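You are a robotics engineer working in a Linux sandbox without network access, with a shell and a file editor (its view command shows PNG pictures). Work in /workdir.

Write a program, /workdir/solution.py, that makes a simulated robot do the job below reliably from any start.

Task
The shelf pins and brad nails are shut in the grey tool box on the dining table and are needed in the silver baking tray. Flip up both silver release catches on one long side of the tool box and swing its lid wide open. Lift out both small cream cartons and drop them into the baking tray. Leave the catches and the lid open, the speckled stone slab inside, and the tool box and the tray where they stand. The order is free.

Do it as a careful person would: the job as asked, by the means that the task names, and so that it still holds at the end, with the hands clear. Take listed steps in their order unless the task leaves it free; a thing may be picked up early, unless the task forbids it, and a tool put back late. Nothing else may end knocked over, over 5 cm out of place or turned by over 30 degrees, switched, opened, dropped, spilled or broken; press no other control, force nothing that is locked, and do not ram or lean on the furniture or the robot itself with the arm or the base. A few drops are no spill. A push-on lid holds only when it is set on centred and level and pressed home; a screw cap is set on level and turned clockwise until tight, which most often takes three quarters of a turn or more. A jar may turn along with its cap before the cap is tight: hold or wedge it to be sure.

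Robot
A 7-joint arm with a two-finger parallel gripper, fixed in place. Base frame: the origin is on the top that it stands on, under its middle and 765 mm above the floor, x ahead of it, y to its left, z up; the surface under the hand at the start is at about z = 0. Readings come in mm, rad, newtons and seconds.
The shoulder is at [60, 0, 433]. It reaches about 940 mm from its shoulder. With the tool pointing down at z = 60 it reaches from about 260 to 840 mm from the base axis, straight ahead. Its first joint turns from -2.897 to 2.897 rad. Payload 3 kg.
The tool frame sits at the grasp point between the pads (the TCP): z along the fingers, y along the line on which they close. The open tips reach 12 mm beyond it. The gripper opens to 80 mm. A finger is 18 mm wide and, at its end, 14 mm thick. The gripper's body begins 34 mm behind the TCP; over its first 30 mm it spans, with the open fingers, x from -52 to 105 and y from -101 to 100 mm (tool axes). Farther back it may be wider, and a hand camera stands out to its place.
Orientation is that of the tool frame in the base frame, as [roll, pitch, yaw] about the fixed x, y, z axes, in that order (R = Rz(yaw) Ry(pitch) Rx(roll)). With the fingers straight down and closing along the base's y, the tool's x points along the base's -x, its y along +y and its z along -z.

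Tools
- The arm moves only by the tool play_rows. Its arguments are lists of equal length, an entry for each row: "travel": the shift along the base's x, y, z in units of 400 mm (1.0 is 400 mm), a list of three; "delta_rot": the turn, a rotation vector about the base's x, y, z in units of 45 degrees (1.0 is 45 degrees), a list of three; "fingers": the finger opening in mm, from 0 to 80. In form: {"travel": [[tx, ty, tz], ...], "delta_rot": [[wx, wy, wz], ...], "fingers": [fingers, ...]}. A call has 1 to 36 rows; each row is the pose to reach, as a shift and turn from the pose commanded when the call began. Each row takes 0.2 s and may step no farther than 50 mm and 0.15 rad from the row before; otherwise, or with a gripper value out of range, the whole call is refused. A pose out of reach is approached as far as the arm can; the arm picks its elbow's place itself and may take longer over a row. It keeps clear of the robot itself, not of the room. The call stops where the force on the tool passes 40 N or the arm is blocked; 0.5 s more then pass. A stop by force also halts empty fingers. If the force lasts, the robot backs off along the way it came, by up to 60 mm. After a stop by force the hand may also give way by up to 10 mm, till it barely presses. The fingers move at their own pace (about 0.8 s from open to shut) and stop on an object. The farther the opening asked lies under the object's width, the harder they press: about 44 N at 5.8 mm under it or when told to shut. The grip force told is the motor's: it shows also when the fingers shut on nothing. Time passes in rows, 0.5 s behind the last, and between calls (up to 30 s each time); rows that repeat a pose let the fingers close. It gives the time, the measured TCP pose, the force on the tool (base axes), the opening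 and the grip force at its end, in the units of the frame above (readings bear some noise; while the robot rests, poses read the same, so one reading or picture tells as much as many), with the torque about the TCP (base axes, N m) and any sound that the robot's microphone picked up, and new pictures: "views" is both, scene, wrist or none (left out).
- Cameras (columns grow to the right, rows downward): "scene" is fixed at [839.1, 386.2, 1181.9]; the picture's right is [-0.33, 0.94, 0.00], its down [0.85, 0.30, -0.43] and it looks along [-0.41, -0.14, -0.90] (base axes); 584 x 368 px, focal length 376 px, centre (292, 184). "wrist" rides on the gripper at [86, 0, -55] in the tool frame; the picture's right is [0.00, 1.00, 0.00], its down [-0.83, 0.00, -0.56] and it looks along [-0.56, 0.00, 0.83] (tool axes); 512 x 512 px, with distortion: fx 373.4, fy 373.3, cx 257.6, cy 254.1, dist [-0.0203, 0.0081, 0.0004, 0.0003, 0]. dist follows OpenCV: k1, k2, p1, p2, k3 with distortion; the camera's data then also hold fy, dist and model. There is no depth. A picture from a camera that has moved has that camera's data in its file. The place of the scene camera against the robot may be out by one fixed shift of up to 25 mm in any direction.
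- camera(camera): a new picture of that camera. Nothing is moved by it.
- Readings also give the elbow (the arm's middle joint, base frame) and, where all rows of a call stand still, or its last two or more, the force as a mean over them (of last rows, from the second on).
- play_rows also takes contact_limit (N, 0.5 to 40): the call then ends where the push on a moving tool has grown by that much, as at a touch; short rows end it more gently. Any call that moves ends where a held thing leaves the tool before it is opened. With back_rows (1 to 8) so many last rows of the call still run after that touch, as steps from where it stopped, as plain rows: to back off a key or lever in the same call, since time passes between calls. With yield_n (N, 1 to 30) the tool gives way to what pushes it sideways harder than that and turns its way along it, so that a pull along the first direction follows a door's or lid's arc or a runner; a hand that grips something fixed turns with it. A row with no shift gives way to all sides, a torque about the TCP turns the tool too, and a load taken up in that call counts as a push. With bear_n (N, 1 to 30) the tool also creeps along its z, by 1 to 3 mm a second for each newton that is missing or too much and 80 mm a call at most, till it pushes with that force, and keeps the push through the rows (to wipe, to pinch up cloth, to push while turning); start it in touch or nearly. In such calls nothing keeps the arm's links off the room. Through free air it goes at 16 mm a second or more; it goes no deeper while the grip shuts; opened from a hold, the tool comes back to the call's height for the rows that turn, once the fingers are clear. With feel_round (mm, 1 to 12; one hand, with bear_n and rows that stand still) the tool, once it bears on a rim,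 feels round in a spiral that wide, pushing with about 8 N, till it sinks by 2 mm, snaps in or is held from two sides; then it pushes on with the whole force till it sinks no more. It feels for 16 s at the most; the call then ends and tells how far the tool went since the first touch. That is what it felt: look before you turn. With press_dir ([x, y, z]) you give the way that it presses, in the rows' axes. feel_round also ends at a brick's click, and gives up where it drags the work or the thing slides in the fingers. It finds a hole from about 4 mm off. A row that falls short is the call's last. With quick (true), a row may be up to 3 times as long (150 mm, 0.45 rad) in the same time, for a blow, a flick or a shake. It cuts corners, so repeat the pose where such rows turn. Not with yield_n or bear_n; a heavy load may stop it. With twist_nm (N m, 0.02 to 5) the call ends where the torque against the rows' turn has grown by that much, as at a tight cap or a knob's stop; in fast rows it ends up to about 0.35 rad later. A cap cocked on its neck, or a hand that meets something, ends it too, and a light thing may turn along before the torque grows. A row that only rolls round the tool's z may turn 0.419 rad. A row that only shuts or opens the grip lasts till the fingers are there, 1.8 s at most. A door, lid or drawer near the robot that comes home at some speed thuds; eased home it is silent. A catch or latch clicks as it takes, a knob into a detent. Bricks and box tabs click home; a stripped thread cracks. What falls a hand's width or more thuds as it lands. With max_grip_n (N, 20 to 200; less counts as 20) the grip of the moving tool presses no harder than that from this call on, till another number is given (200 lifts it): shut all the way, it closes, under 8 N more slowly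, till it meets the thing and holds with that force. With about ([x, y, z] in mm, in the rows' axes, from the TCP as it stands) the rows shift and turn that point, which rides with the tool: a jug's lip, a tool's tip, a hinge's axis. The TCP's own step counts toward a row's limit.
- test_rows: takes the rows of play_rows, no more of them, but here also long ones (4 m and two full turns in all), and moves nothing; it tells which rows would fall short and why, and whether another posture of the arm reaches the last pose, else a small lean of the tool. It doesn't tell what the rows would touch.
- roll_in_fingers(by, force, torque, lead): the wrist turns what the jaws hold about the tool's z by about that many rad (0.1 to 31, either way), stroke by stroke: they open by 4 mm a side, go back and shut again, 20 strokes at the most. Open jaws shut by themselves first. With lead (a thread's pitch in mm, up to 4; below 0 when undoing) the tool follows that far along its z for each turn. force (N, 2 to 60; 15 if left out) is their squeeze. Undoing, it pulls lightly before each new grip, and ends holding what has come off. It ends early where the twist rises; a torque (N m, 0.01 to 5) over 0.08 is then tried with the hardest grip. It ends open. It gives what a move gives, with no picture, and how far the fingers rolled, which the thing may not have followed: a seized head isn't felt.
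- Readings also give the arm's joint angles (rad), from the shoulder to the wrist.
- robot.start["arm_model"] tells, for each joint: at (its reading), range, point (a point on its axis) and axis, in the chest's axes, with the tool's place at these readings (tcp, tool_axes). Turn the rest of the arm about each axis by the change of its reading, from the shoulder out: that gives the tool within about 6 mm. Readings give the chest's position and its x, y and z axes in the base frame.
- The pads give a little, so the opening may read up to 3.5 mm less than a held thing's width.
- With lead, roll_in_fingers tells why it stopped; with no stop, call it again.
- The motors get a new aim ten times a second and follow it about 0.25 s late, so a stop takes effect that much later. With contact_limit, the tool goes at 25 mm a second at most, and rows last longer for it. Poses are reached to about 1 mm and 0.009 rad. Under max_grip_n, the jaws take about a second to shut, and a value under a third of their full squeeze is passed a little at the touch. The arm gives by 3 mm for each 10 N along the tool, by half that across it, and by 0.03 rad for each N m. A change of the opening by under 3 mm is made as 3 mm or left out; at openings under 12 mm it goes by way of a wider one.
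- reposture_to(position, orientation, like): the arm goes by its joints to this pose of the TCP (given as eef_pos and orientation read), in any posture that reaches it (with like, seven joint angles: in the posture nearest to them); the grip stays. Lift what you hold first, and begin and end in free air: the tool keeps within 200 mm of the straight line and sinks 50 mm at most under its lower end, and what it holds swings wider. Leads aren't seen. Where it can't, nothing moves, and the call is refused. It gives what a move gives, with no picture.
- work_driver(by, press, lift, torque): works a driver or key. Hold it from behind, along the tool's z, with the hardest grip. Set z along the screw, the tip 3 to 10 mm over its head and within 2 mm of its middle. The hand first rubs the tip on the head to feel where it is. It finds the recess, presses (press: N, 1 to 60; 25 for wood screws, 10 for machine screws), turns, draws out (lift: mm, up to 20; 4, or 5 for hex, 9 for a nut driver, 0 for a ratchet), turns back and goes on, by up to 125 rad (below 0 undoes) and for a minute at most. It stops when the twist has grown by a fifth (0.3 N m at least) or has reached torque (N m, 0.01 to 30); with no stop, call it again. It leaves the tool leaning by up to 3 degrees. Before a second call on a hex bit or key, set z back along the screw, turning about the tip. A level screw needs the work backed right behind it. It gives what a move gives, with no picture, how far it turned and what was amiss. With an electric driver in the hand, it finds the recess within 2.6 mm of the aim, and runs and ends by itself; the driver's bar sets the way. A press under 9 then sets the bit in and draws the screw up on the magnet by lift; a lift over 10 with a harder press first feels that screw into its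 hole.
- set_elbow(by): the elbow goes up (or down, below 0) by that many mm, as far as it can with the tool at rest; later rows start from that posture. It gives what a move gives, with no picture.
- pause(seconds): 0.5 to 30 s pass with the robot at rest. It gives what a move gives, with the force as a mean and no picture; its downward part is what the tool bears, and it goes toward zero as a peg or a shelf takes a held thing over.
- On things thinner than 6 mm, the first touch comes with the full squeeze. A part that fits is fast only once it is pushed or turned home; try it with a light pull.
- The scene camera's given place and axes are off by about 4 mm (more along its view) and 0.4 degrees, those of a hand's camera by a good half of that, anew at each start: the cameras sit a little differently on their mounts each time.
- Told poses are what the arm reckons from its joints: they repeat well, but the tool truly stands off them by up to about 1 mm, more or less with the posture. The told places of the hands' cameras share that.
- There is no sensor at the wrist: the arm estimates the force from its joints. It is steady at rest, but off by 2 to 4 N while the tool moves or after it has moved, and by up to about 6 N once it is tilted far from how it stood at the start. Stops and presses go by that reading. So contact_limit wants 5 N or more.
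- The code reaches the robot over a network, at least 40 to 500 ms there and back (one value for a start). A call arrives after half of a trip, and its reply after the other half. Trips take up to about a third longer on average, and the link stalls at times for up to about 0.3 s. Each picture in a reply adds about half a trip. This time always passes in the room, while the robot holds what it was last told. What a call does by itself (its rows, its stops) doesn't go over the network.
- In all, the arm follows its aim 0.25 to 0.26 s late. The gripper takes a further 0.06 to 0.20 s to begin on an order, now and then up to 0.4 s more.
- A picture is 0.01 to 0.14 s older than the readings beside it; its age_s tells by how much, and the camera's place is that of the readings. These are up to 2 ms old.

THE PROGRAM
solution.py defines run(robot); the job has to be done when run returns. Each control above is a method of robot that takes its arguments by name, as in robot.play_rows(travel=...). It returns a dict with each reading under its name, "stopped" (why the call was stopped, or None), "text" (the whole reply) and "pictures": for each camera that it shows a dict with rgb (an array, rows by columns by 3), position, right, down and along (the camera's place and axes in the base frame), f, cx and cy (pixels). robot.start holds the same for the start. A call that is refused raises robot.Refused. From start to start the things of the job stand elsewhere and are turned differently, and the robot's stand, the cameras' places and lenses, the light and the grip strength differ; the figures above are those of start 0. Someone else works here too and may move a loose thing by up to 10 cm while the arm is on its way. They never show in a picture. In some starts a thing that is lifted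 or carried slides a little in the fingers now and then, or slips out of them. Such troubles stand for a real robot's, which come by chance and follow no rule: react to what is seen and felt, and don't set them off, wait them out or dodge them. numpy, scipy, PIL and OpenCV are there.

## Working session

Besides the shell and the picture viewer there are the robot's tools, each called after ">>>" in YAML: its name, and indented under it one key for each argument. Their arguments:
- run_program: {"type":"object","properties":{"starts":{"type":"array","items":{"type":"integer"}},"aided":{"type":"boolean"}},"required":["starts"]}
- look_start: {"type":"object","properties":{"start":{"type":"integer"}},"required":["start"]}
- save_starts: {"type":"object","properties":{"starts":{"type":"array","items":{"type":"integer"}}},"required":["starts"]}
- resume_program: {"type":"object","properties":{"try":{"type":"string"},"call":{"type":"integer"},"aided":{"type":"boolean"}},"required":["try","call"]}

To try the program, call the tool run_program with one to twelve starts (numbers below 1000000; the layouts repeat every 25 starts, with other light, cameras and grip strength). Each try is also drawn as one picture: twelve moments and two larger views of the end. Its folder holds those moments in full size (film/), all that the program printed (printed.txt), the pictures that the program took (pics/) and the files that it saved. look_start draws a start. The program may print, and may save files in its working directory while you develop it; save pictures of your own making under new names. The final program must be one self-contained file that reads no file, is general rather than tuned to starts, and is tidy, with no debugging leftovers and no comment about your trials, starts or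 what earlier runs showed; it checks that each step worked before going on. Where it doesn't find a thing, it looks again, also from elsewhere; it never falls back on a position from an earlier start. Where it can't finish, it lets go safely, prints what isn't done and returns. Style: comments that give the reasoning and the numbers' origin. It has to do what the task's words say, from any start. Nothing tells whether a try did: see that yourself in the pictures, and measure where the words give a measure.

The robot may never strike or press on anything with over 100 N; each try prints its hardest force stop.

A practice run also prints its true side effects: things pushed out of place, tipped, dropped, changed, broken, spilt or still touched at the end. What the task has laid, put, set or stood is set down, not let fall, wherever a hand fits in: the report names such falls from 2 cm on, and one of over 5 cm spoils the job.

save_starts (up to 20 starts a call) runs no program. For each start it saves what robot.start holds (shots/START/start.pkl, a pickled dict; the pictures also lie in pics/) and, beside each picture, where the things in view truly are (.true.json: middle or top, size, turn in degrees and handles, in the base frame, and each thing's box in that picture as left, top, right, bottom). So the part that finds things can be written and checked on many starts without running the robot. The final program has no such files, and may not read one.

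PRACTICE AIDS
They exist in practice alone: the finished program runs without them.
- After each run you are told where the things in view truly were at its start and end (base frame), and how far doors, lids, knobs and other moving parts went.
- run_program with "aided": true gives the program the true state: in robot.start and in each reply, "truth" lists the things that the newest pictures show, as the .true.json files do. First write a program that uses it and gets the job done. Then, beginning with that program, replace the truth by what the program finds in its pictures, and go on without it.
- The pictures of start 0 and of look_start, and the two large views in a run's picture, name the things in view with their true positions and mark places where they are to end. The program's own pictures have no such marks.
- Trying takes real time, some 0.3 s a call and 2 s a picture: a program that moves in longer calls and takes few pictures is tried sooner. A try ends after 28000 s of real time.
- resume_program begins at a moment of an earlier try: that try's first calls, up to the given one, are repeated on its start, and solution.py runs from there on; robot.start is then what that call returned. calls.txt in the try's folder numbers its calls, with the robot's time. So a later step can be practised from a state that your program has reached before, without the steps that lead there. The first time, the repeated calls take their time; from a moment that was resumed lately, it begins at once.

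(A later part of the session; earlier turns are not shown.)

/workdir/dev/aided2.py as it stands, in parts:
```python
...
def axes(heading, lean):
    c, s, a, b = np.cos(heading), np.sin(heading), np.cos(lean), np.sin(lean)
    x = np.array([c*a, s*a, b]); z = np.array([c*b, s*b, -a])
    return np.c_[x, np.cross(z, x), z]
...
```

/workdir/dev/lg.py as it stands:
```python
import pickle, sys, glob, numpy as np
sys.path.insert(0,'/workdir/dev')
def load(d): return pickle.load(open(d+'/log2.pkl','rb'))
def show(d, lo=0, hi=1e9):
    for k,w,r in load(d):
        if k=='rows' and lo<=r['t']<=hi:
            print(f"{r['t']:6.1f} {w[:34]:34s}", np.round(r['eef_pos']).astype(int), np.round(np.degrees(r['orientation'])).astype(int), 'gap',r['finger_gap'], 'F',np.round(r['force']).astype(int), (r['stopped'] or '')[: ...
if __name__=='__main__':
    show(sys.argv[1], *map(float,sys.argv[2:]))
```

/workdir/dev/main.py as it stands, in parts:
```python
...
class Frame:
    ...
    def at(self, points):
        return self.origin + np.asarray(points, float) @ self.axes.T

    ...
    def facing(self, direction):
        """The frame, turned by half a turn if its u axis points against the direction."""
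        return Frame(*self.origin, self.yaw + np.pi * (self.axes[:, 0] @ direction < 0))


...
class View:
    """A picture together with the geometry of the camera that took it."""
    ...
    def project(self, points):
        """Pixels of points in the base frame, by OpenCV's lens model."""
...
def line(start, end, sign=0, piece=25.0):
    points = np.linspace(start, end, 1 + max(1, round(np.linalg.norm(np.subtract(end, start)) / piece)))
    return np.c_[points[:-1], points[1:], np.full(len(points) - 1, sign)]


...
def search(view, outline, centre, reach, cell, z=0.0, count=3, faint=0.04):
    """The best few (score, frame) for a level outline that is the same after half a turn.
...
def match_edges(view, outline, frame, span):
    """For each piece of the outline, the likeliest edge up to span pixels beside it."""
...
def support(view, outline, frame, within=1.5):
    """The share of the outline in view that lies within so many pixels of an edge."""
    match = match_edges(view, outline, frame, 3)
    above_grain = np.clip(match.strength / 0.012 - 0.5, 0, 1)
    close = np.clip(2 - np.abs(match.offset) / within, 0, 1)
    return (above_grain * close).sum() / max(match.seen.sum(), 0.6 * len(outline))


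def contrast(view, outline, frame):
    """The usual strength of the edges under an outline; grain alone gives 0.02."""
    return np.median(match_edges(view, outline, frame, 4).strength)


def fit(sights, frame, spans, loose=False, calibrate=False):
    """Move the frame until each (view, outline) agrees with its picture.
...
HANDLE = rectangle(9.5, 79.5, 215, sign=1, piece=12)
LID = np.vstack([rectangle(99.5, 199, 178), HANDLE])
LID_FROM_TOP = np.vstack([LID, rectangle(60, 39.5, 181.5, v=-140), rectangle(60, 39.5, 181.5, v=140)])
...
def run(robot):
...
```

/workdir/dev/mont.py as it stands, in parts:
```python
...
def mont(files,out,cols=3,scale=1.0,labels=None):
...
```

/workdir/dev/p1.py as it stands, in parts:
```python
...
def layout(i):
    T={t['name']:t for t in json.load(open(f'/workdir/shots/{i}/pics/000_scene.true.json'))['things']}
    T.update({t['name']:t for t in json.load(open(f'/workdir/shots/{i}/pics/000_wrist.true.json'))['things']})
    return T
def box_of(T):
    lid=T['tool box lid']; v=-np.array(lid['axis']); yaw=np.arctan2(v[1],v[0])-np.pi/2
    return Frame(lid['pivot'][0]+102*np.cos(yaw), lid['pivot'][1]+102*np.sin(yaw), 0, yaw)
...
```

>>> run_program:
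  starts: [300,288,291,293,294,296,297,298,299]
  aided: true

```text
start 300: the program ran to its end; ended at 166 s after 77 calls; force stops 0; side effects: none; picture: runs/021_start300/film.png
truly, at the start (base frame, mm): tool box left catch middle [703.0, -47.0, 115.0], turned to 0.0 degrees (shut 0.0, open 100.0); tool box right catch middle [703.0, 177.0, 115.0], turned to 0.0 degrees (shut 0.0, open 100.0); tool box lid middle [592.0, 65.0, 170.0], turned to -0.0 degrees (shut 0.0, open 105.0); baking tray middle [526.0, 611.0, 9.0], turned -4.0 degrees
truly, at the end (base frame, mm): tool box left catch middle [715.0, -48.0, 78.0], turned to 100.0 degrees (shut 0.0, open 100.0); tool box right catch middle [715.0, 176.0, 78.0], turned to 100.0 degrees (shut 0.0, open 100.0); tool box lid middle [416.0, 64.0, 213.0], turned to 105.0 degrees (shut 0.0, open 105.0); shelf pin box middle [424.0, 584.0, 34.0], turned -4.0 degrees; baking tray middle [526.0, 611.0, 9.0], turned -4.0 degrees; brad nail box middle [564.0, 576.0, 34.0], turned 161.0 degrees; tool box middle [589.0, 64.0, 62.0], turned 90.0 degrees
truly, parts that move: tool box left catch turns from 0 (shut) to 100 (open) degrees: 0 at the start, 0 to 100 on the way, 100 at the end; tool box right catch turns from 0 (shut) to 100 (open) degrees: 0 at the start, 0 to 100 on the way, 100 at the end; tool box lid turns from 0 (shut) to 105 (open) degrees: -0 at the start, -0 to 105 on the way, 105 at the end
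Done: the catches and the lid are open, and both cartons are in the tray.

start 288: the program ran to its end; ended at 160 s after 75 calls; force stops 0; side effects: none; picture: runs/021_start288/film.png
truly, at the start (base frame, mm): tool box left catch middle [525.0, 38.0, 115.0], turned to 0.0 degrees (shut 0.0, open 100.0); tool box right catch middle [525.0, 262.0, 115.0], turned to 0.0 degrees (shut 0.0, open 100.0); tool box lid middle [414.0, 150.0, 170.0], turned to -0.0 degrees (shut 0.0, open 105.0); baking tray middle [335.0, 604.0, 9.0], turned 19.0 degrees
truly, at the end (base frame, mm): tool box left catch middle [538.0, 38.0, 78.0], turned to 100.0 degrees (shut 0.0, open 100.0); tool box right catch middle [538.0, 262.0, 78.0], turned to 100.0 degrees (shut 0.0, open 100.0); tool box lid middle [239.0, 150.0, 213.0], turned to 105.0 degrees (shut 0.0, open 105.0); shelf pin box middle [227.0, 598.0, 34.0], turned 19.0 degrees; baking tray middle [335.0, 604.0, 9.0], turned 19.0 degrees; brad nail box middle [398.0, 593.0, 34.0], turned 19.0 degrees; tool box middle [412.0, 150.0, 62.0], turned 90.0 degrees
truly, parts that move: tool box left catch turns from 0 (shut) to 100 (open) degrees: 0 at the start, 0 to 100 on the way, 100 at the end; tool box right catch turns from 0 (shut) to 100 (open) degrees: 0 at the start, 0 to 100 on the way, 100 at the end; tool box lid turns from 0 (shut) to 105 (open) degrees: -0 at the start, -0 to 105 on the way, 105 at the end
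Done: the catches and the lid are open, and both cartons are in the tray.

start 291: the program ran to its end; ended at 183 s after 76 calls; force stops 0; side effects: none; picture: runs/021_start291/film.png
truly, at the start (base frame, mm): tool box left catch middle [653.0, -45.0, 115.0], turned to 0.0 degrees (shut 0.0, open 100.0); tool box right catch middle [653.0, 179.0, 115.0], turned to 0.0 degrees (shut 0.0, open 100.0); tool box lid middle [542.0, 67.0, 170.0], turned to -0.0 degrees (shut 0.0, open 105.0); baking tray middle [264.0, 595.0, 9.0], turned 3.0 degrees
truly, at the end (base frame, mm): tool box left catch middle [665.0, -46.0, 78.0], turned to 100.0 degrees (shut 0.0, open 100.0); tool box right catch middle [666.0, 178.0, 78.0], turned to 100.0 degrees (shut 0.0, open 100.0); tool box lid middle [367.0, 67.0, 213.0], turned to 105.0 degrees (shut 0.0, open 105.0); shelf pin box middle [183.0, 589.0, 34.0], turned 3.0 degrees; baking tray middle [264.0, 595.0, 9.0], turned 3.0 degrees; brad nail box middle [325.0, 566.0, 34.0], turned 3.0 degrees; tool box middle [540.0, 67.0, 62.0], turned 90.0 degrees
truly, parts that move: tool box left catch turns from 0 (shut) to 100 (open) degrees: 0 at the start, 0 to 100 on the way, 100 at the end; tool box right catch turns from 0 (shut) to 100 (open) degrees: 0 at the start, 0 to 100 on the way, 100 at the end; tool box lid turns from 0 (shut) to 105 (open) degrees: -0 at the start, -0 to 105 on the way, 105 at the end
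Done: the catches and the lid are open, and both cartons are in the tray.

start 293: the program ran to its end; ended at 171 s after 74 calls; force stops 0; side effects: none; picture: runs/021_start293/film.png
truly, at the start (base frame, mm): tool box left catch middle [653.0, -35.0, 115.0], turned to 0.0 degrees (shut 0.0, open 100.0); tool box right catch middle [653.0, 189.0, 115.0], turned to 0.0 degrees (shut 0.0, open 100.0); tool box lid middle [542.0, 77.0, 170.0], turned to -0.0 degrees (shut 0.0, open 105.0); baking tray middle [503.0, 578.0, 9.0], turned -95.0 degrees
truly, at the end (base frame, mm): tool box left catch middle [666.0, -34.0, 78.0], turned to 100.0 degrees (shut 0.0, open 100.0); tool box right catch middle [666.0, 190.0, 78.0], turned to 100.0 degrees (shut 0.0, open 100.0); tool box lid middle [367.0, 77.0, 213.0], turned to 105.0 degrees (shut 0.0, open 105.0); shelf pin box middle [477.0, 619.0, 34.0], turned -35.0 degrees; baking tray middle [503.0, 578.0, 9.0], turned -95.0 degrees; brad nail box middle [480.0, 476.0, 34.0], turned 85.0 degrees; tool box middle [540.0, 78.0, 62.0], turned 90.0 degrees
truly, parts that move: tool box left catch turns from 0 (shut) to 100 (open) degrees: 0 at the start, 0 to 100 on the way, 100 at the end; tool box right catch turns from 0 (shut) to 100 (open) degrees: 0 at the start, 0 to 100 on the way, 100 at the end; tool box lid turns from 0 (shut) to 105 (open) degrees: -0 at the start, -0 to 105 on the way, 105 at the end
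Done: the catches and the lid are open, and both cartons are in the tray.

start 294: the program ran to its end; ended at 181 s after 92 calls; force stops 0; side effects: none; picture: runs/021_start294/film.png
truly, at the start (base frame, mm): tool box left catch middle [565.0, 38.0, 115.0], turned to 0.0 degrees (shut 0.0, open 100.0); tool box right catch middle [565.0, 262.0, 115.0], turned to 0.0 degrees (shut 0.0, open 100.0); tool box lid middle [454.0, 150.0, 170.0], turned to -0.0 degrees (shut 0.0, open 105.0); baking tray middle [285.0, 710.0, 9.0], turned 179.0 degrees
truly, at the end (base frame, mm): tool box left catch middle [578.0, 37.0, 78.0], turned to 100.0 degrees (shut 0.0, open 100.0); tool box right catch middle [578.0, 261.0, 78.0], turned to 100.0 degrees (shut 0.0, open 100.0); tool box lid middle [279.0, 149.0, 213.0], turned to 105.0 degrees (shut 0.0, open 105.0); shelf pin box middle [205.0, 679.0, 34.0], turned -1.0 degrees; baking tray middle [285.0, 710.0, 9.0], turned 179.0 degrees; brad nail box middle [366.0, 674.0, 34.0], turned 163.0 degrees; tool box middle [452.0, 149.0, 62.0], turned 90.0 degrees
truly, parts that move: tool box left catch turns from 0 (shut) to 100 (open) degrees: 0 at the start, 0 to 100 on the way, 100 at the end; tool box right catch turns from 0 (shut) to 100 (open) degrees: 0 at the start, 0 to 100 on the way, 100 at the end; tool box lid turns from 0 (shut) to 105 (open) degrees: -0 at the start, -0 to 105 on the way, 105 at the end
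  * pick_up 89 False
  * drag 106 
Done: the catches and the lid are open, and both cartons are in the tray.

start 296: the program ran to its end; ended at 43 s after 24 calls; force stops 0; side effects: none; picture: runs/021_start296/film.png
truly, at the start (base frame, mm): tool box left catch middle [383.0, -329.0, 115.0], turned to 0.0 degrees (shut 0.0, open 100.0); tool box right catch middle [541.0, -170.0, 115.0], turned to 0.0 degrees (shut 0.0, open 100.0); tool box lid middle [383.0, -171.0, 170.0], turned to -0.0 degrees (shut 0.0, open 105.0); baking tray middle [668.0, 165.0, 9.0], turned 49.0 degrees
truly, at the end (base frame, mm): tool box left catch middle [383.0, -329.0, 115.0], turned to 0.0 degrees (shut 0.0, open 100.0); tool box right catch middle [541.0, -170.0, 115.0], turned to 0.0 degrees (shut 0.0, open 100.0); tool box lid middle [383.0, -171.0, 170.0], turned to -0.0 degrees (shut 0.0, open 105.0); baking tray middle [668.0, 165.0, 9.0], turned 49.0 degrees
truly, parts that move: tool box left catch turns from 0 (shut) to 100 (open) degrees: 0 at the start, 0 to 0 on the way, 0 at the end; tool box right catch turns from 0 (shut) to 100 (open) degrees: 0 at the start, 0 to 0 on the way, 0 at the end; tool box lid turns from 0 (shut) to 105 (open) degrees: -0 at the start, -0 to -0 on the way, -0 at the end
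  * measure_box 5 False
  * measure_box 12 False
Stopped: the tool box was not found. Still to do: open 2 of the catches, open the lid, put 2 of the cartons into the tray.

start 297: the program ran to its end; ended at 187 s after 89 calls; force stops 0; side effects: none; picture: runs/021_start297/film.png
truly, at the start (base frame, mm): tool box left catch middle [527.0, 38.0, 115.0], turned to 0.0 degrees (shut 0.0, open 100.0); tool box right catch middle [527.0, 262.0, 115.0], turned to 0.0 degrees (shut 0.0, open 100.0); tool box lid middle [416.0, 150.0, 170.0], turned to -0.0 degrees (shut 0.0, open 105.0); baking tray middle [354.0, 585.0, 9.0], turned 83.0 degrees
truly, at the end (base frame, mm): tool box left catch middle [540.0, 37.0, 78.0], turned to 100.0 degrees (shut 0.0, open 100.0); tool box right catch middle [540.0, 261.0, 78.0], turned to 100.0 degrees (shut 0.0, open 100.0); tool box lid middle [241.0, 149.0, 213.0], turned to 105.0 degrees (shut 0.0, open 105.0); shelf pin box middle [391.0, 618.0, 34.0], turned 129.0 degrees; baking tray middle [354.0, 585.0, 9.0], turned 83.0 degrees; brad nail box middle [305.0, 526.0, 34.0], turned 83.0 degrees; tool box middle [414.0, 149.0, 62.0], turned 90.0 degrees
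truly, parts that move: tool box left catch turns from 0 (shut) to 100 (open) degrees: 0 at the start, 0 to 100 on the way, 100 at the end; tool box right catch turns from 0 (shut) to 100 (open) degrees: 0 at the start, 0 to 100 on the way, 100 at the end; tool box lid turns from 0 (shut) to 105 (open) degrees: -0 at the start, -0 to 105 on the way, 105 at the end
  * pick_up 95 False
  * drag 110 
Done: the catches and the lid are open, and both cartons are in the tray.

start 298: the program ran to its end; ended at 173 s after 75 calls; force stops 0; side effects: none; picture: runs/021_start298/film.png
truly, at the start (base frame, mm): tool box left catch middle [543.0, 38.0, 115.0], turned to 0.0 degrees (shut 0.0, open 100.0); tool box right catch middle [543.0, 262.0, 115.0], turned to 0.0 degrees (shut 0.0, open 100.0); tool box lid middle [432.0, 150.0, 170.0], turned to -0.0 degrees (shut 0.0, open 105.0); baking tray middle [359.0, 613.0, 9.0], turned 42.0 degrees
truly, at the end (base frame, mm): tool box left catch middle [556.0, 37.0, 78.0], turned to 100.0 degrees (shut 0.0, open 100.0); tool box right catch middle [556.0, 261.0, 78.0], turned to 100.0 degrees (shut 0.0, open 100.0); tool box lid middle [257.0, 149.0, 213.0], turned to 105.0 degrees (shut 0.0, open 105.0); shelf pin box middle [384.0, 612.0, 34.0], turned 117.0 degrees; baking tray middle [359.0, 613.0, 9.0], turned 42.0 degrees; brad nail box middle [264.0, 565.0, 34.0], turned 42.0 degrees; tool box middle [430.0, 149.0, 62.0], turned 90.0 degrees
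truly, parts that move: tool box left catch turns from 0 (shut) to 100 (open) degrees: 0 at the start, 0 to 100 on the way, 100 at the end; tool box right catch turns from 0 (shut) to 100 (open) degrees: 0 at the start, 0 to 100 on the way, 100 at the end; tool box lid turns from 0 (shut) to 105 (open) degrees: -0 at the start, -0 to 105 on the way, 105 at the end
Done: the catches and the lid are open, and both cartons are in the tray.

start 299: the program ran to its end; ended at 160 s after 76 calls; force stops 0; side effects: none; picture: runs/021_start299/film.png
truly, at the start (base frame, mm): tool box left catch middle [653.0, 76.0, 115.0], turned to 0.0 degrees (shut 0.0, open 100.0); tool box right catch middle [653.0, 300.0, 115.0], turned to 0.0 degrees (shut 0.0, open 100.0); tool box lid middle [542.0, 188.0, 170.0], turned to -0.0 degrees (shut 0.0, open 105.0); baking tray middle [363.0, 694.0, 9.0], turned -16.0 degrees
truly, at the end (base frame, mm): tool box left catch middle [666.0, 77.0, 78.0], turned to 100.0 degrees (shut 0.0, open 100.0); tool box right catch middle [666.0, 301.0, 78.0], turned to 100.0 degrees (shut 0.0, open 100.0); tool box lid middle [367.0, 188.0, 213.0], turned to 105.0 degrees (shut 0.0, open 105.0); shelf pin box middle [260.0, 690.0, 34.0], turned -15.0 degrees; baking tray middle [363.0, 694.0, 9.0], turned -15.0 degrees; brad nail box middle [394.0, 653.0, 34.0], turned 149.0 degrees; tool box middle [540.0, 189.0, 62.0], turned 90.0 degrees
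truly, parts that move: tool box left catch turns from 0 (shut) to 100 (open) degrees: 0 at the start, 0 to 100 on the way, 100 at the end; tool box right catch turns from 0 (shut) to 100 (open) degrees: 0 at the start, 0 to 100 on the way, 100 at the end; tool box lid turns from 0 (shut) to 105 (open) degrees: -0 at the start, -0 to 105 on the way, 105 at the end
Done: the catches and the lid are open, and both cartons are in the tray.
```

View /workdir/runs/021_start296/film.png

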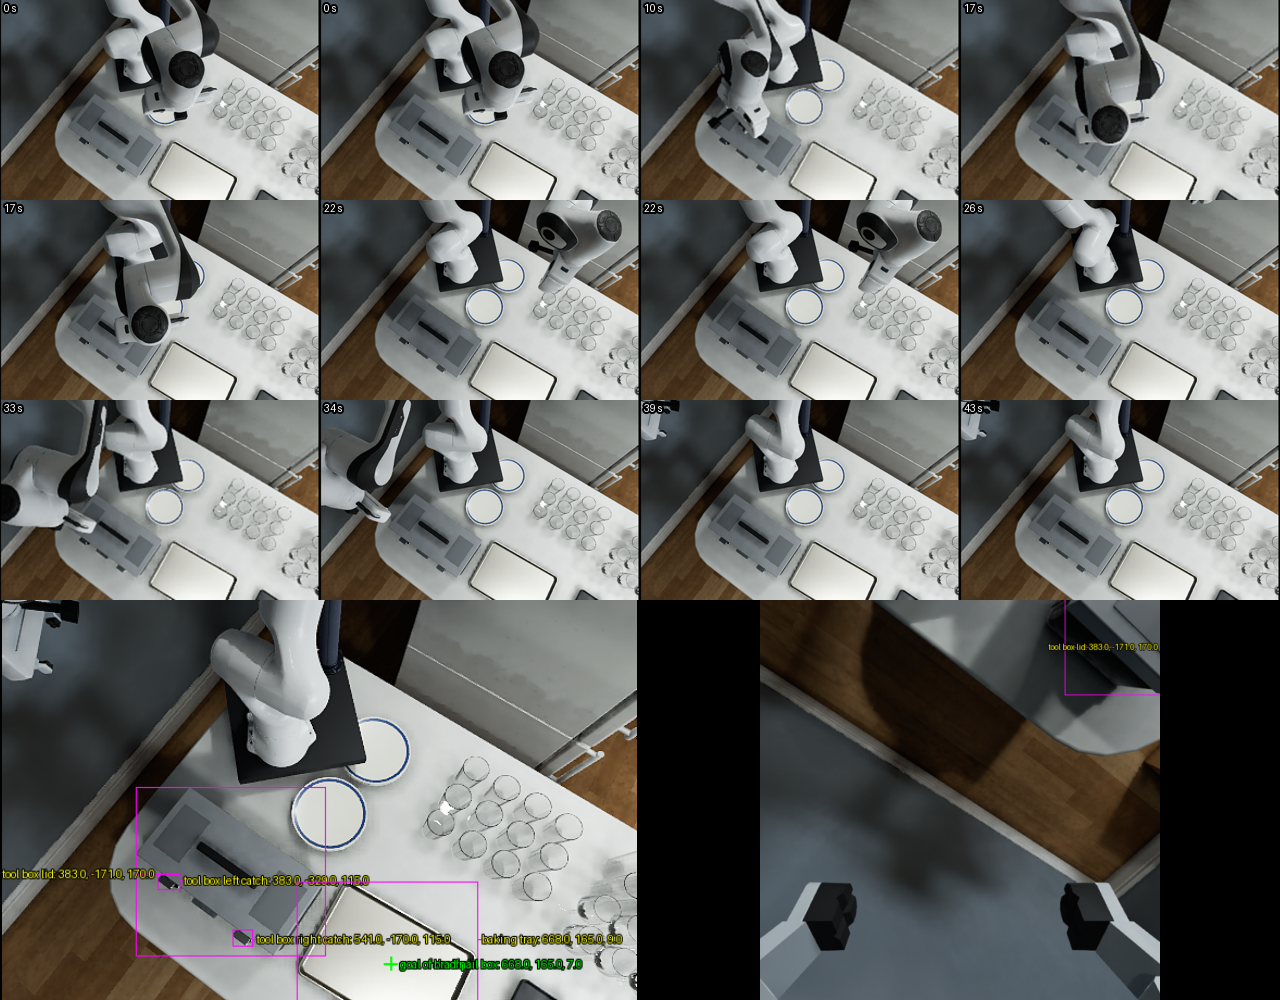

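```bash
cd /workdir && ls runs/021_start296/pics; cat runs/021_start296/calls.txt | cut -c1-160; python dev/lg.py runs/021_start296; cat dev/mont.py; cat dev/replay.py
```

```text
000_scene.json
000_scene.png
000_wrist.json
000_wrist.png
001_scene.json
001_scene.png
003_wrist.json
003_wrist.png
007_wrist.json
007_wrist.png
010_scene.json
010_scene.png
011_wrist.json
011_wrist.png
013_scene.json
013_scene.png
014_wrist.json
014_wrist.png
016_scene.json
016_scene.png
017_wrist.json
017_wrist.png
021_scene.json
021_scene.png
022_wrist.json
022_wrist.png
024_scene.json
024_scene.png
025_wrist.json
025_wrist.png
1 0.1 s camera
2 4.6 s play_rows
3 4.7 s camera
4 10.4 s play_rows
5 11.8 s play_rows
6 11.9 s camera
7 17.1 s play_rows
8 17.2 s camera
9 17.4 s camera
10 21.5 s play_rows
11 21.6 s camera
12 21.8 s camera
13 25.7 s play_rows
14 25.8 s camera
15 26.0 s camera
16 32.6 s play_rows
17 34.0 s play_rows
18 34.1 s camera
19 34.3 s camera
20 38.5 s play_rows
21 38.6 s camera
22 38.7 s camera
23 41.3 s play_rows
24 42.5 s play_rows
   4.6 travel<measure_box<find_box        [ 414 -211  480] [180 -28 135] gap 80.0 F [ 0  1 -1] 
  10.4 travel<measure_box<find_box        [ 376 -171  480] [-180  -28  -59] gap 80.0 F [ 1 -1  0] 
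  11.8 travel<measure_box<find_box        [ 372 -168  480] [180 -28 -45] gap 80.0 F [ 2 -1  0] 
  17.1 travel<surveys<guesses             [440   0 540] [ 180  -10 -180] gap 80.0 F [ 0 -1 -1] 
  21.5 travel<surveys<guesses             [304 291 540] [ 180  -10 -130] gap 80.0 F [-2 -2 -2] 
  25.7 travel<surveys<guesses             [ -6 374 540] [180 -10 -80] gap 80.0 F [ 1  1 -1] 
  32.6 travel<surveys<guesses             [ 359 -235  540] [180 -10 142] gap 80.0 F [1 1 1] 
  34.0 travel<surveys<guesses             [ 304 -291  540] [180 -10 130] gap 80.0 F [ 0  3 -2] 
  38.5 travel<surveys<guesses             [  -6 -374  540] [-180  -10   80] gap 80.0 F [ 2 -1 -1] 
  41.3 let_go                             [  -6 -374  540] [-180  -10   80] gap 80.0 F [ 2 -1 -1] 
  42.5 travel<let_go                      [  -6 -374  540] [-180  -10   80] gap 80.0 F [ 2 -1 -1] 
import sys
from PIL import Image,ImageDraw
def mont(files,out,cols=3,scale=1.0,labels=None):
    ims=[Image.open(f).convert('RGB') if isinstance(f,str) else Image.fromarray(f) for f in files]
    w=int(max(i.width for i in ims)*scale);h=int(max(i.height for i in ims)*scale)
    rows=(len(ims)+cols-1)//cols
    W=Image.new('RGB',(w*cols,h*rows))
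    for k,im in enumerate(ims):
        im=im.resize((int(im.width*scale),int(im.height*scale)),Image.LANCZOS)
        lab=labels[k] if labels else ('/'.join(files[k].split('/')[-3::2]) if isinstance(files[k],str) else str(k))
        ImageDraw.Draw(im).text((4,4),lab,fill=(255,60,60))
        W.paste(im,((k%cols)*w,(k//cols)*h))
    W.save(out)
if __name__=='__main__':
    mont(sys.argv[4:],sys.argv[1],int(sys.argv[2]),float(sys.argv[3]))
"""Replay logged pictures (degraded) through the real Job with an ideal robot."""
import sys, glob, numpy as np, cv2, lg, main as M
from main import *
from p1 import layout, box_of, tray_of
from q1 import true_cartons
def degrade(pic, gain=1., blur=0., noise=0., gamma=1., rng=np.random.default_rng(0)):
    im=255*(pic['rgb']/255.)**gamma*gain
    if blur: im=cv2.GaussianBlur(im,(0,0),blur)
    im=im+rng.normal(size=im.shape)*noise*np.sqrt(0.3+np.clip(im,0,255)/128)
    return dict(pic,rgb=im.clip(0,255).round().astype(np.uint8))
class Diverged(Exception): pass
class Fake:
    Refused=KeyError
    def __init__(s,L,**deg):
        s.deg=deg; st=L[0][2]; s.start=dict(st,pictures={k:degrade(p,**deg) for k,p in st['pictures'].items()})
        s.cams=[(w,r) for k,w,r in L if k=='camera']; s.p=np.array(st['eef_pos'],float); s.R=Rotation.from_euler('xyz',st['orientation']); s.gap=80
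    def where(s):
        f=sys._getframe(2); n=[]
        while f:
            if isinstance(f.f_locals.get('self'),Job): n.append(f)
            f=f.f_back
        return n
    def reading(s): return dict(eef_pos=s.p.copy(),orientation=s.R.as_euler('xyz'),stopped=None,text='',finger_gap=s.gap)
    def play_rows(s,travel,delta_rot,fingers,**k):
        s.p+=400*np.array(travel[-1]); s.R=Rotation.from_rotvec(np.array(delta_rot[-1])*np.pi/4)*s.R
        if fingers[-1]>0: s.gap=fingers[-1]
        elif 'max_grip_n' in k:
            f=s.where()[0]; s.gap=f.f_locals['part'].width if 'part' in f.f_locals else 63.5
        return s.reading()
    def set_elbow(s,by): return s.reading()
    def camera(s,camera):
        w=s.where()[0].f_code.co_name
        if not s.cams or not s.cams[0][0].startswith(w): raise Diverged(f"wants {'<'.join(f.f_code.co_name for f in s.where()[:3])}, log has {s.cams[0][0] if s.cams else None} ({len(s.cams)} left)")
        _,r=s.cams.pop(0); s.last=r
        return dict(pictures={camera:degrade(r['pictures'][camera],**s.deg)})
def replay(d,**deg):
    L=lg.load(d); T=layout(int(d.split('start')[1])%25); B=box_of(T); TR=tray_of(T)
    spots=[r['result'] for k,w,r in L if k=='note' and w=='best_spot']; errs={}
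    class J(Job):
        def best_spot(s,g):
            sp=spots.pop(0); t=min(true_cartons(rob.last),key=lambda c:np.linalg.norm(c.frame.origin-g.carton.frame.origin))
            errs['carton']=max(errs.get('carton',0),np.linalg.norm((t.frame.origin-g.carton.frame.origin)[:2]))
            return Spot(0,Pose(*sp[1]),Carton(Frame(*sp[2][0][1]),g.carton.size),None,None)
        def open_catches(s):
            errs['box']=np.abs(s.box.at([(112,v,135) for v in CATCH_V])-B.at([(112,v,135) for v in CATCH_V])).max(); super().open_catches()
    rob=Fake(L,**deg); j=J(rob)
    try: j.do(); res='ok'
    except (Diverged,Unfinished) as e: res=str(e)
    if j.tray: errs['tray']=np.linalg.norm(j.tray.origin-TR.origin)
    return res,{k:round(float(v),1) for k,v in errs.items()}
def clean(d): return sum(k=='camera' for k,w,r in lg.load(d))==15
CASES=dict(plain={},dark=dict(gain=.28,noise=1.5),bright=dict(gain=1.6),blur=dict(blur=1.3,noise=2),grain=dict(noise=7),flat=dict(gamma=.7),hard=dict(gamma=1.4,noise=2))
def one(a):
    cv2.setNumThreads(1); d,c=a
    if c=='dark' and '107' in d: return d,c,replay(d,gain=.7,noise=1)
    return d,c,replay(d,**CASES[c])
if __name__=='__main__':
    import multiprocessing as mp
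    ds=[d for d in sorted(glob.glob(sys.argv[1])) if clean(d)]
    with mp.Pool(2) as P: R=P.map(one,[(d,c) for c in sys.argv[2:] for d in ds])
    for c in sys.argv[2:]:
        rs=[r for r in R if r[1]==c]
        print(c,sum(r[2][0]=='ok' for r in rs),'/',len(rs),{k:max(r[2][1].get(k,0) for r in rs) for k in('box','tray','carton')})
        for r in rs:
            if r[2][0]!='ok': print('   ',r[0][8:],r[2])
```

```bash
cd /workdir/dev && cat > q10.py <<'EOF'
import lg, numpy as np, cv2, sys
from main import *
from p1 import layout, box_of
from mont import mont
d='/workdir/runs/021_start296'
L=lg.load(d); B=box_of(layout(21)); print(B.values)
ims=[]
def draw(im,v,o,f,c):
    for r in o:
        p=v.project(f.at([r[:3],r[3:6]])); cv2.line(im,tuple((p[0]*2+.5).round().astype(int)),tuple((p[1]*2+.5).round().astype(int)),c,1)
for k,w,r in L:
    if k=='note' and w=='measure_box': print('guess',r['args'])
    if k=='camera' and w.startswith('measure_box'):
        p=r['pictures']['wrist']; top=View(p)
        c=search(top,LID,B.origin,150,4,count=3); print([(round(s,2),f.values.round(2)) for s,f in c])
        lid=fit([(top,LID_FROM_TOP)],c[0][1].facing(B.axes[:,0]),(12,7,4))
        print(lid.values.round(3),support(top,LID,lid),contrast(top,HANDLE,lid), 'true',support(top,LID,B))
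        m=match_edges(top,LID,lid,3); print(np.c_[m.offset,m.strength,m.seen].round(2).T)
        im=cv2.resize(p['rgb'],None,fx=2,fy=2); draw(im,top,LID_FROM_TOP,lid,(255,0,0)); ims.append(im)
mont(ims,'/workdir/v/a.png',2,0.8)
EOF
python q10.py
```

```text
[ 382.12489168 -170.12489168    0.           -0.78539816    0.
    0.        ]
[(np.float64(0.55), array([ 378.12, -178.12,    0.  ,   -0.8 ,    0.  ,    0.  ])), (np.float64(0.32), array([ 446.12, -110.12,    0.  ,   -0.8 ,    0.  ,    0.  ])), (np.float64(0.3), array([ 306.12, -246.12,    0.  ,   -0.8 ,    0.  ,    0.  ]))]
[ 378.797 -177.346    0.      -0.792    0.       0.   ] 0.6815869963846293 0.34156334400177 true 0.3867436741267707
[[-0.98 -1.05 -1.38 -2.25 -1.87 -1.96 -2.05  1.2   1.05  0.93 -2.94 -3.03
   0.93  0.42  1.64  1.18 -0.04 -0.4   0.07 -0.24 -0.37 -0.55 -0.7  -0.87
   0.18 -1.27 -1.54 -1.92 -1.95 -1.6  -2.04 -2.21 -2.62 -2.57 -2.79 -2.95
   0.84  1.98  1.19 -3.25  0.2   0.99  0.78  1.25 -3.05 -1.41  1.27  0.11
  -0.1  -0.05 -0.2  -0.48 -0.58 -0.65 -0.65 -0.72 -0.9  -0.99 -0.97 -0.97
  -1.07 -2.75  0.1   0.19  0.04 -0.29 -0.3  -0.34 -0.27 -0.21 -0.43 -0.55
  -0.49 -0.52 -0.77 -3.25]
 [ 0.07  0.11  0.11  0.07  0.17  0.13  0.11  0.24  0.24  0.11  0.13  0.13
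   0.    0.    0.    0.    0.02  0.05  0.12  0.13  0.13  0.12  0.12  0.12
   0.17  0.05  0.13  0.12  0.09  0.04  0.06  0.06  0.07  0.08  0.08  0.1
   0.01  0.01  0.01  0.    0.    0.01  0.    0.02  0.    0.01  0.    0.
   0.2   0.37  0.38  0.4   0.41  0.42  0.44  0.43  0.43  0.44  0.45  0.41
   0.41 -0.    0.44  0.34  0.33  0.34  0.33  0.34  0.33  0.33  0.32  0.32
   0.31  0.32  0.19  0.  ]
 [ 1.    1.    1.    1.    1.    1.    1.    1.    1.    1.    1.    1.
   1.    1.    1.    1.    1.    1.    1.    1.    1.    1.    1.    1.
   1.    1.    1.    1.    1.    1.    1.    1.    1.    1.    1.    1.
   1.    1.    1.    1.    1.    1.    1.    1.    1.    1.    1.    1.
   1.    1.    1.    1.    1.    1.    1.    1.    1.    1.    1.    1.
   1.    1.    1.    1.    1.    1.    1.    1.    1.    1.    1.    1.
   1.    1.    1.    1.  ]]
guess [('Frame', array([ 393.19554148, -189.15742162,    0.        ,   -0.7812587 ,
          0.        ,    0.        ]))]
[(np.float64(0.53), array([ 378.12, -170.12,    0.  ,   -0.8 ,    0.  ,    0.  ])), (np.float64(0.35), array([ 414.12, -262.12,    0.  ,   -0.8 ,    0.  ,    0.  ])), (np.float64(0.33), array([ 446.12, -102.12,    0.  ,   -0.8 ,    0.  ,    0.  ]))]
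[ 376.871 -169.55     0.      -0.784    0.       0.   ] 0.6883341128510873 0.3253746032714844 true 0.37150963646149826
[[-2.26 -2.21 -2.32  1.21 -2.59  0.71 -2.3  -2.8  -2.89 -1.1  -1.63  0.64
  -2.02 -1.68 -1.69 -1.82 -0.96 -0.16 -0.19 -0.24 -0.18 -0.18 -0.09 -0.64
  -2.38 -2.48 -2.49 -2.42  0.61 -2.42 -3.16 -2.31 -2.41 -2.47 -2.58 -2.58
  -2.05 -2.29 -2.38 -2.42 -2.97 -0.23 -1.08  2.33  0.43 -0.94 -2.24 -3.25
   0.16  0.28 -0.47 -0.47 -0.5  -0.49 -0.53 -0.32 -0.25 -0.21 -0.2   0.06
   1.91  2.74 -0.76 -0.22 -0.09 -0.08 -0.09 -0.12 -0.1  -0.08 -0.08 -0.11
  -0.1  -0.13 -0.43 -2.33]
 [ 0.06  0.1   0.12  0.01  0.21  0.06  0.05  0.16  0.16  0.03  0.1   0.08
   0.18  0.12  0.13  0.12  0.03  0.12  0.12  0.12  0.12  0.12  0.12  0.04
   0.08  0.09  0.09  0.07  0.03  0.13  0.04  0.1   0.12  0.12  0.13  0.13
   0.04  0.04  0.05  0.05  0.01  0.    0.01  0.01  0.03  0.01  0.01  0.
   0.17  0.24  0.44  0.46  0.46  0.45  0.47  0.47  0.46  0.47  0.47  0.38
   0.33  0.28  0.41  0.38  0.33  0.32  0.33  0.32  0.32  0.32  0.32  0.32
   0.31  0.32  0.2   0.01]
 [ 1.    1.    1.    1.    1.    1.    1.    1.    1.    1.    1.    1.
   1.    1.    1.    1.    1.    1.    1.    1.    1.    1.    1.    1.
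   1.    1.    1.    1.    1.    1.    1.    1.    1.    1.    1.    1.
   1.    1.    1.    1.    1.    1.    1.    1.    1.    1.    1.    1.
   1.    1.    1.    1.    1.    1.    1.    1.    1.    1.    1.    1.
   1.    1.    1.    1.    1.    1.    1.    1.    1.    1.    1.    1.
   1.    1.    1.    1.  ]]
guess [('Frame', array([ 393.19554148, -189.15742162,    0.        ,    2.36033395,
          0.        ,    0.        ]))]
```

View /workdir/v/a.png

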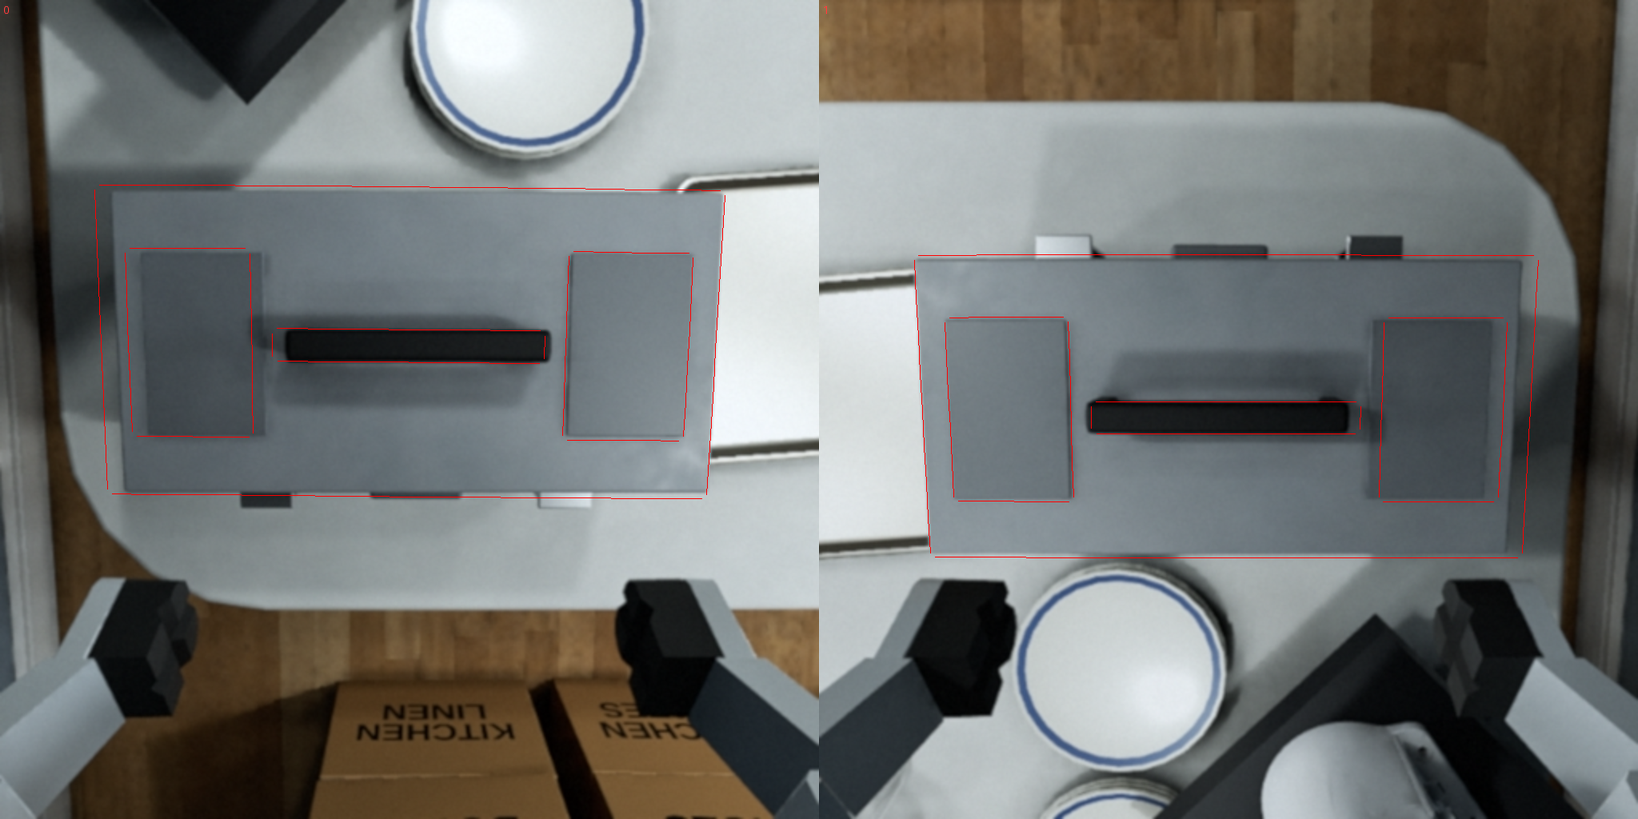

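```bash
cd /workdir/dev && cat ../runs/021_start296/pics/003_wrist.json; echo; python - <<'EOF'
import lg, glob, numpy as np, pickle
for d in sorted(glob.glob('/workdir/runs/0[12]*')):
    try: L=lg.load(d)
    except Exception: continue
    p=L[0][2]['pictures']['wrist']
    print(d[-12:], p['rgb'].shape, p['f'], p.get('fy'), p['cx'], p['cy'], p.get('model'), p.get('dist'))
EOF
```

```text
{"position": [378.1, -175.3, 564.8], "right": [0.7057, 0.7085, 0.0028], "down": [0.7043, -0.7019, 0.1062], "along": [0.0772, -0.073, -0.9944], "f": 373.4, "cx": 257.6, "cy": 254.1, "fy": 373.3, "dist": [-0.0203, 0.0081, 0.0004, 0.0003, 0], "model": "radial", "age_s": 0.04}
/012_start14 (512, 512, 3) 373.4 373.3 257.6 254.1 radial [-0.0203  0.0081  0.0004  0.0003  0.    ]
/012_start15 (512, 512, 3) 373.4 373.3 257.6 254.1 radial [-0.0203  0.0081  0.0004  0.0003  0.    ]
/013_start14 (512, 512, 3) 373.4 373.3 257.6 254.1 radial [-0.0203  0.0081  0.0004  0.0003  0.    ]
/013_start17 (512, 512, 3) 373.4 373.3 257.6 254.1 radial [-0.0203  0.0081  0.0004  0.0003  0.    ]
s/013_start2 (512, 512, 3) 373.4 373.3 257.6 254.1 radial [-0.0203  0.0081  0.0004  0.0003  0.    ]
/013_start20 (512, 512, 3) 373.4 373.3 257.6 254.1 radial [-0.0203  0.0081  0.0004  0.0003  0.    ]
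014_start100 (512, 512, 3) 373.4 373.3 257.6 254.1 radial [-0.0203  0.0081  0.0004  0.0003  0.    ]
014_start101 (512, 512, 3) 373.4 373.3 257.6 254.1 radial [-0.0203  0.0081  0.0004  0.0003  0.    ]
014_start103 (512, 512, 3) 373.4 373.3 257.6 254.1 radial [-0.0203  0.0081  0.0004  0.0003  0.    ]
014_start104 (512, 512, 3) 373.4 373.3 257.6 254.1 radial [-0.0203  0.0081  0.0004  0.0003  0.    ]
014_start105 (512, 512, 3) 373.4 373.3 257.6 254.1 radial [-0.0203  0.0081  0.0004  0.0003  0.    ]
014_start106 (512, 512, 3) 373.4 373.3 257.6 254.1 radial [-0.0203  0.0081  0.0004  0.0003  0.    ]
014_start107 (512, 512, 3) 373.4 373.3 257.6 254.1 radial [-0.0203  0.0081  0.0004  0.0003  0.    ]
014_start108 (512, 512, 3) 373.4 373.3 257.6 254.1 radial [-0.0203  0.0081  0.0004  0.0003  0.    ]
014_start109 (512, 512, 3) 373.4 373.3 257.6 254.1 radial [-0.0203  0.0081  0.0004  0.0003  0.    ]
014_start110 (512, 512, 3) 373.4 373.3 257.6 254.1 radial [-0.0203  0.0081  0.0004  0.0003  0.    ]
014_start111 (512, 512, 3) 373.4 373.3 257.6 254.1 radial [-0.0203  0.0081  0.0004  0.0003  0.    ]
014_start112 (512, 512, 3) 373.4 373.3 257.6 254.1 radial [-0.0203  0.0081  0.0004  0.0003  0.    ]
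018_start125 (512, 512, 3) 373.4 373.3 257.6 254.1 radial [-0.0203  0.0081  0.0004  0.0003  0.    ]
018_start126 (512, 512, 3) 373.4 373.3 257.6 254.1 radial [-0.0203  0.0081  0.0004  0.0003  0.    ]
018_start129 (512, 512, 3) 373.4 373.3 257.6 254.1 radial [-0.0203  0.0081  0.0004  0.0003  0.    ]
018_start130 (512, 512, 3) 373.4 373.3 257.6 254.1 radial [-0.0203  0.0081  0.0004  0.0003  0.    ]
018_start133 (512, 512, 3) 373.4 373.3 257.6 254.1 radial [-0.0203  0.0081  0.0004  0.0003  0.    ]
018_start137 (512, 512, 3) 373.4 373.3 257.6 254.1 radial [-0.0203  0.0081  0.0004  0.0003  0.    ]
019_start150 (512, 512, 3) 373.4 373.3 257.6 254.1 radial [-0.0203  0.0081  0.0004  0.0003  0.    ]
019_start151 (512, 512, 3) 373.4 373.3 257.6 254.1 radial [-0.0203  0.0081  0.0004  0.0003  0.    ]
019_start154 (512, 512, 3) 373.4 373.3 257.6 254.1 radial [-0.0203  0.0081  0.0004  0.0003  0.    ]
019_start155 (512, 512, 3) 373.4 373.3 257.6 254.1 radial [-0.0203  0.0081  0.0004  0.0003  0.    ]
019_start156 (512, 512, 3) 373.4 373.3 257.6 254.1 radial [-0.0203  0.0081  0.0004  0.0003  0.    ]
019_start158 (512, 512, 3) 373.4 373.3 257.6 254.1 radial [-0.0203  0.0081  0.0004  0.0003  0.    ]
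019_start161 (512, 512, 3) 373.4 373.3 257.6 254.1 radial [-0.0203  0.0081  0.0004  0.0003  0.    ]
020_start275 (512, 512, 3) 373.4 373.3 257.6 254.1 radial [-0.0203  0.0081  0.0004  0.0003  0.    ]
020_start276 (512, 512, 3) 373.4 373.3 257.6 254.1 radial [-0.0203  0.0081  0.0004  0.0003  0.    ]
020_start280 (512, 512, 3) 373.4 373.3 257.6 254.1 radial [-0.0203  0.0081  0.0004  0.0003  0.    ]
020_start283 (512, 512, 3) 373.4 373.3 257.6 254.1 radial [-0.0203  0.0081  0.0004  0.0003  0.    ]
021_start288 (512, 512, 3) 373.4 373.3 257.6 254.1 radial [-0.0203  0.0081  0.0004  0.0003  0.    ]
021_start291 (512, 512, 3) 373.4 373.3 257.6 254.1 radial [-0.0203  0.0081  0.0004  0.0003  0.    ]
021_start293 (512, 512, 3) 373.4 373.3 257.6 254.1 radial [-0.0203  0.0081  0.0004  0.0003  0.    ]
021_start294 (512, 512, 3) 373.4 373.3 257.6 254.1 radial [-0.0203  0.0081  0.0004  0.0003  0.    ]
021_start296 (512, 512, 3) 373.4 373.3 257.6 254.1 radial [-0.0203  0.0081  0.0004  0.0003  0.    ]
021_start297 (512, 512, 3) 373.4 373.3 257.6 254.1 radial [-0.0203  0.0081  0.0004  0.0003  0.    ]
021_start298 (512, 512, 3) 373.4 373.3 257.6 254.1 radial [-0.0203  0.0081  0.0004  0.0003  0.    ]
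021_start299 (512, 512, 3) 373.4 373.3 257.6 254.1 radial [-0.0203  0.0081  0.0004  0.0003  0.    ]
021_start300 (512, 512, 3) 373.4 373.3 257.6 254.1 radial [-0.0203  0.0081  0.0004  0.0003  0.    ]
```

```bash
cd /workdir/dev && cat > q11.py <<'EOF'
"""Scale error of the top view of the lid in every logged run."""
import lg, glob, numpy as np
from main import *
from p1 import layout, box_of
for d in sorted(glob.glob('/workdir/runs/0[12]*')):
    try: L=lg.load(d)
    except Exception: continue
    n=int(d.split('start')[1]); B=box_of(layout(n%25))
    cams=[r for k,w,r in L if k=='camera' and w.startswith('measure_box')]
    if not cams: continue
    top=View(cams[0]['pictures']['wrist'])
    s,g=search(top,LID,B.origin,150,4,count=1)[0]
    rigid=fit([(top,LID_FROM_TOP)],g.facing(B.axes[:,0]),(12,7,4))
    lid=fit([(top,LID_FROM_TOP)],g.facing(B.axes[:,0]),(16,12,7,4),loose=True)
    print(n,n%25,'score %.2f'%s,'z %.1f'%lid.origin[2],np.degrees(lid.values[4:]).round(1),'support rigid %.2f loose %.2f'%(support(top,LID,rigid),support(top,LID,lid)))
EOF
python q11.py
```

```text
14 14 score 0.61 z 2.9 [ 0.1 -0.7] support rigid 0.97 loose 1.00
15 15 score 0.64 z -1.1 [-0.1  0.2] support rigid 1.00 loose 1.00
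14 14 score 0.61 z 3.0 [-0.  -0.6] support rigid 0.97 loose 1.00
17 17 score 0.57 z -1.5 [-0.7 -0.1] support rigid 0.98 loose 0.99
2 2 score 0.63 z 1.8 [ 0.1 -0.2] support rigid 0.99 loose 1.00
20 20 score 0.65 z 3.1 [-0.2 -0.1] support rigid 0.94 loose 1.00
100 0 score 0.72 z 3.4 [ 0.1 -0.3] support rigid 0.92 loose 1.00
101 1 score 0.65 z -1.7 [ 0.1 -0.2] support rigid 0.99 loose 1.00
103 3 score 0.67 z -1.8 [-0.2  0.2] support rigid 0.97 loose 0.97
104 4 score 0.67 z 0.8 [ 0.5 -0.2] support rigid 1.00 loose 1.00
105 5 score 0.65 z -7.3 [-0.1  0.1] support rigid 0.72 loose 0.98
106 6 score 0.61 z 1.4 [-0.3  0.1] support rigid 1.00 loose 1.00
107 7 score 0.64 z -5.4 [0.  0.4] support rigid 0.86 loose 1.00
108 8 score 0.71 z -5.8 [0.2 0. ] support rigid 0.86 loose 1.00
109 9 score 0.63 z 0.2 [0.2 0.1] support rigid 1.00 loose 1.00
110 10 score 0.67 z 1.0 [ 0.1 -0.4] support rigid 1.00 loose 0.99
111 11 score 0.64 z 4.9 [ 0.  -0.1] support rigid 0.85 loose 1.00
112 12 score 0.66 z 1.6 [0.  0.1] support rigid 0.98 loose 1.00
125 0 score 0.73 z -1.8 [-0.  -0.3] support rigid 1.00 loose 1.00
126 1 score 0.67 z -0.2 [0.2 0.2] support rigid 0.99 loose 0.99
129 4 score 0.73 z 0.2 [-0.1 -0.1] support rigid 1.00 loose 1.00
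130 5 score 0.65 z -1.3 [-0.   0.3] support rigid 0.98 loose 1.00
133 8 score 0.70 z -0.8 [ 0.3 -0.4] support rigid 1.00 loose 1.00
137 12 score 0.58 z 0.5 [-0.3  0.1] support rigid 0.99 loose 0.99
150 0 score 0.68 z -0.1 [ 0.2 -0.2] support rigid 1.00 loose 1.00
151 1 score 0.65 z 2.2 [-0.4  0.2] support rigid 0.96 loose 0.98
154 4 score 0.68 z 1.2 [ 0.4 -0.4] support rigid 0.99 loose 0.99
155 5 score 0.60 z -2.4 [0.1 0. ] support rigid 0.96 loose 1.00
156 6 score 0.60 z 1.6 [-0.1  0.2] support rigid 1.00 loose 1.00
158 8 score 0.68 z -0.6 [-0. -0.] support rigid 1.00 loose 1.00
161 11 score 0.64 z 0.7 [-0.1  0.1] support rigid 0.99 loose 1.00
275 0 score 0.69 z -4.1 [0.3 0.3] support rigid 0.90 loose 1.00
276 1 score 0.67 z -0.0 [0.3 0.2] support rigid 1.00 loose 1.00
280 5 score 0.70 z 1.9 [-0.8  0.1] support rigid 0.99 loose 0.99
283 8 score 0.70 z -2.0 [ 0.1 -0.2] support rigid 1.00 loose 1.00
288 13 score 0.62 z -4.0 [-0.3  0. ] support rigid 0.89 loose 0.98
291 16 score 0.71 z -3.3 [ 0.2 -0.1] support rigid 0.95 loose 1.00
293 18 score 0.71 z -0.3 [0.  0.2] support rigid 1.00 loose 1.00
294 19 score 0.63 z -4.3 [-0.4  0.6] support rigid 0.93 loose 0.98
296 21 score 0.55 z -10.7 [-0.   0.2] support rigid 0.68 loose 1.00
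297 22 score 0.58 z -1.9 [-0.3  0.2] support rigid 0.98 loose 1.00
298 23 score 0.62 z 2.2 [-0.   0.2] support rigid 0.99 loose 1.00
299 24 score 0.68 z 0.0 [-0.1 -0.1] support rigid 1.00 loose 1.00
300 0 score 0.72 z -2.5 [-0.1  0.2] support rigid 0.99 loose 1.00
```

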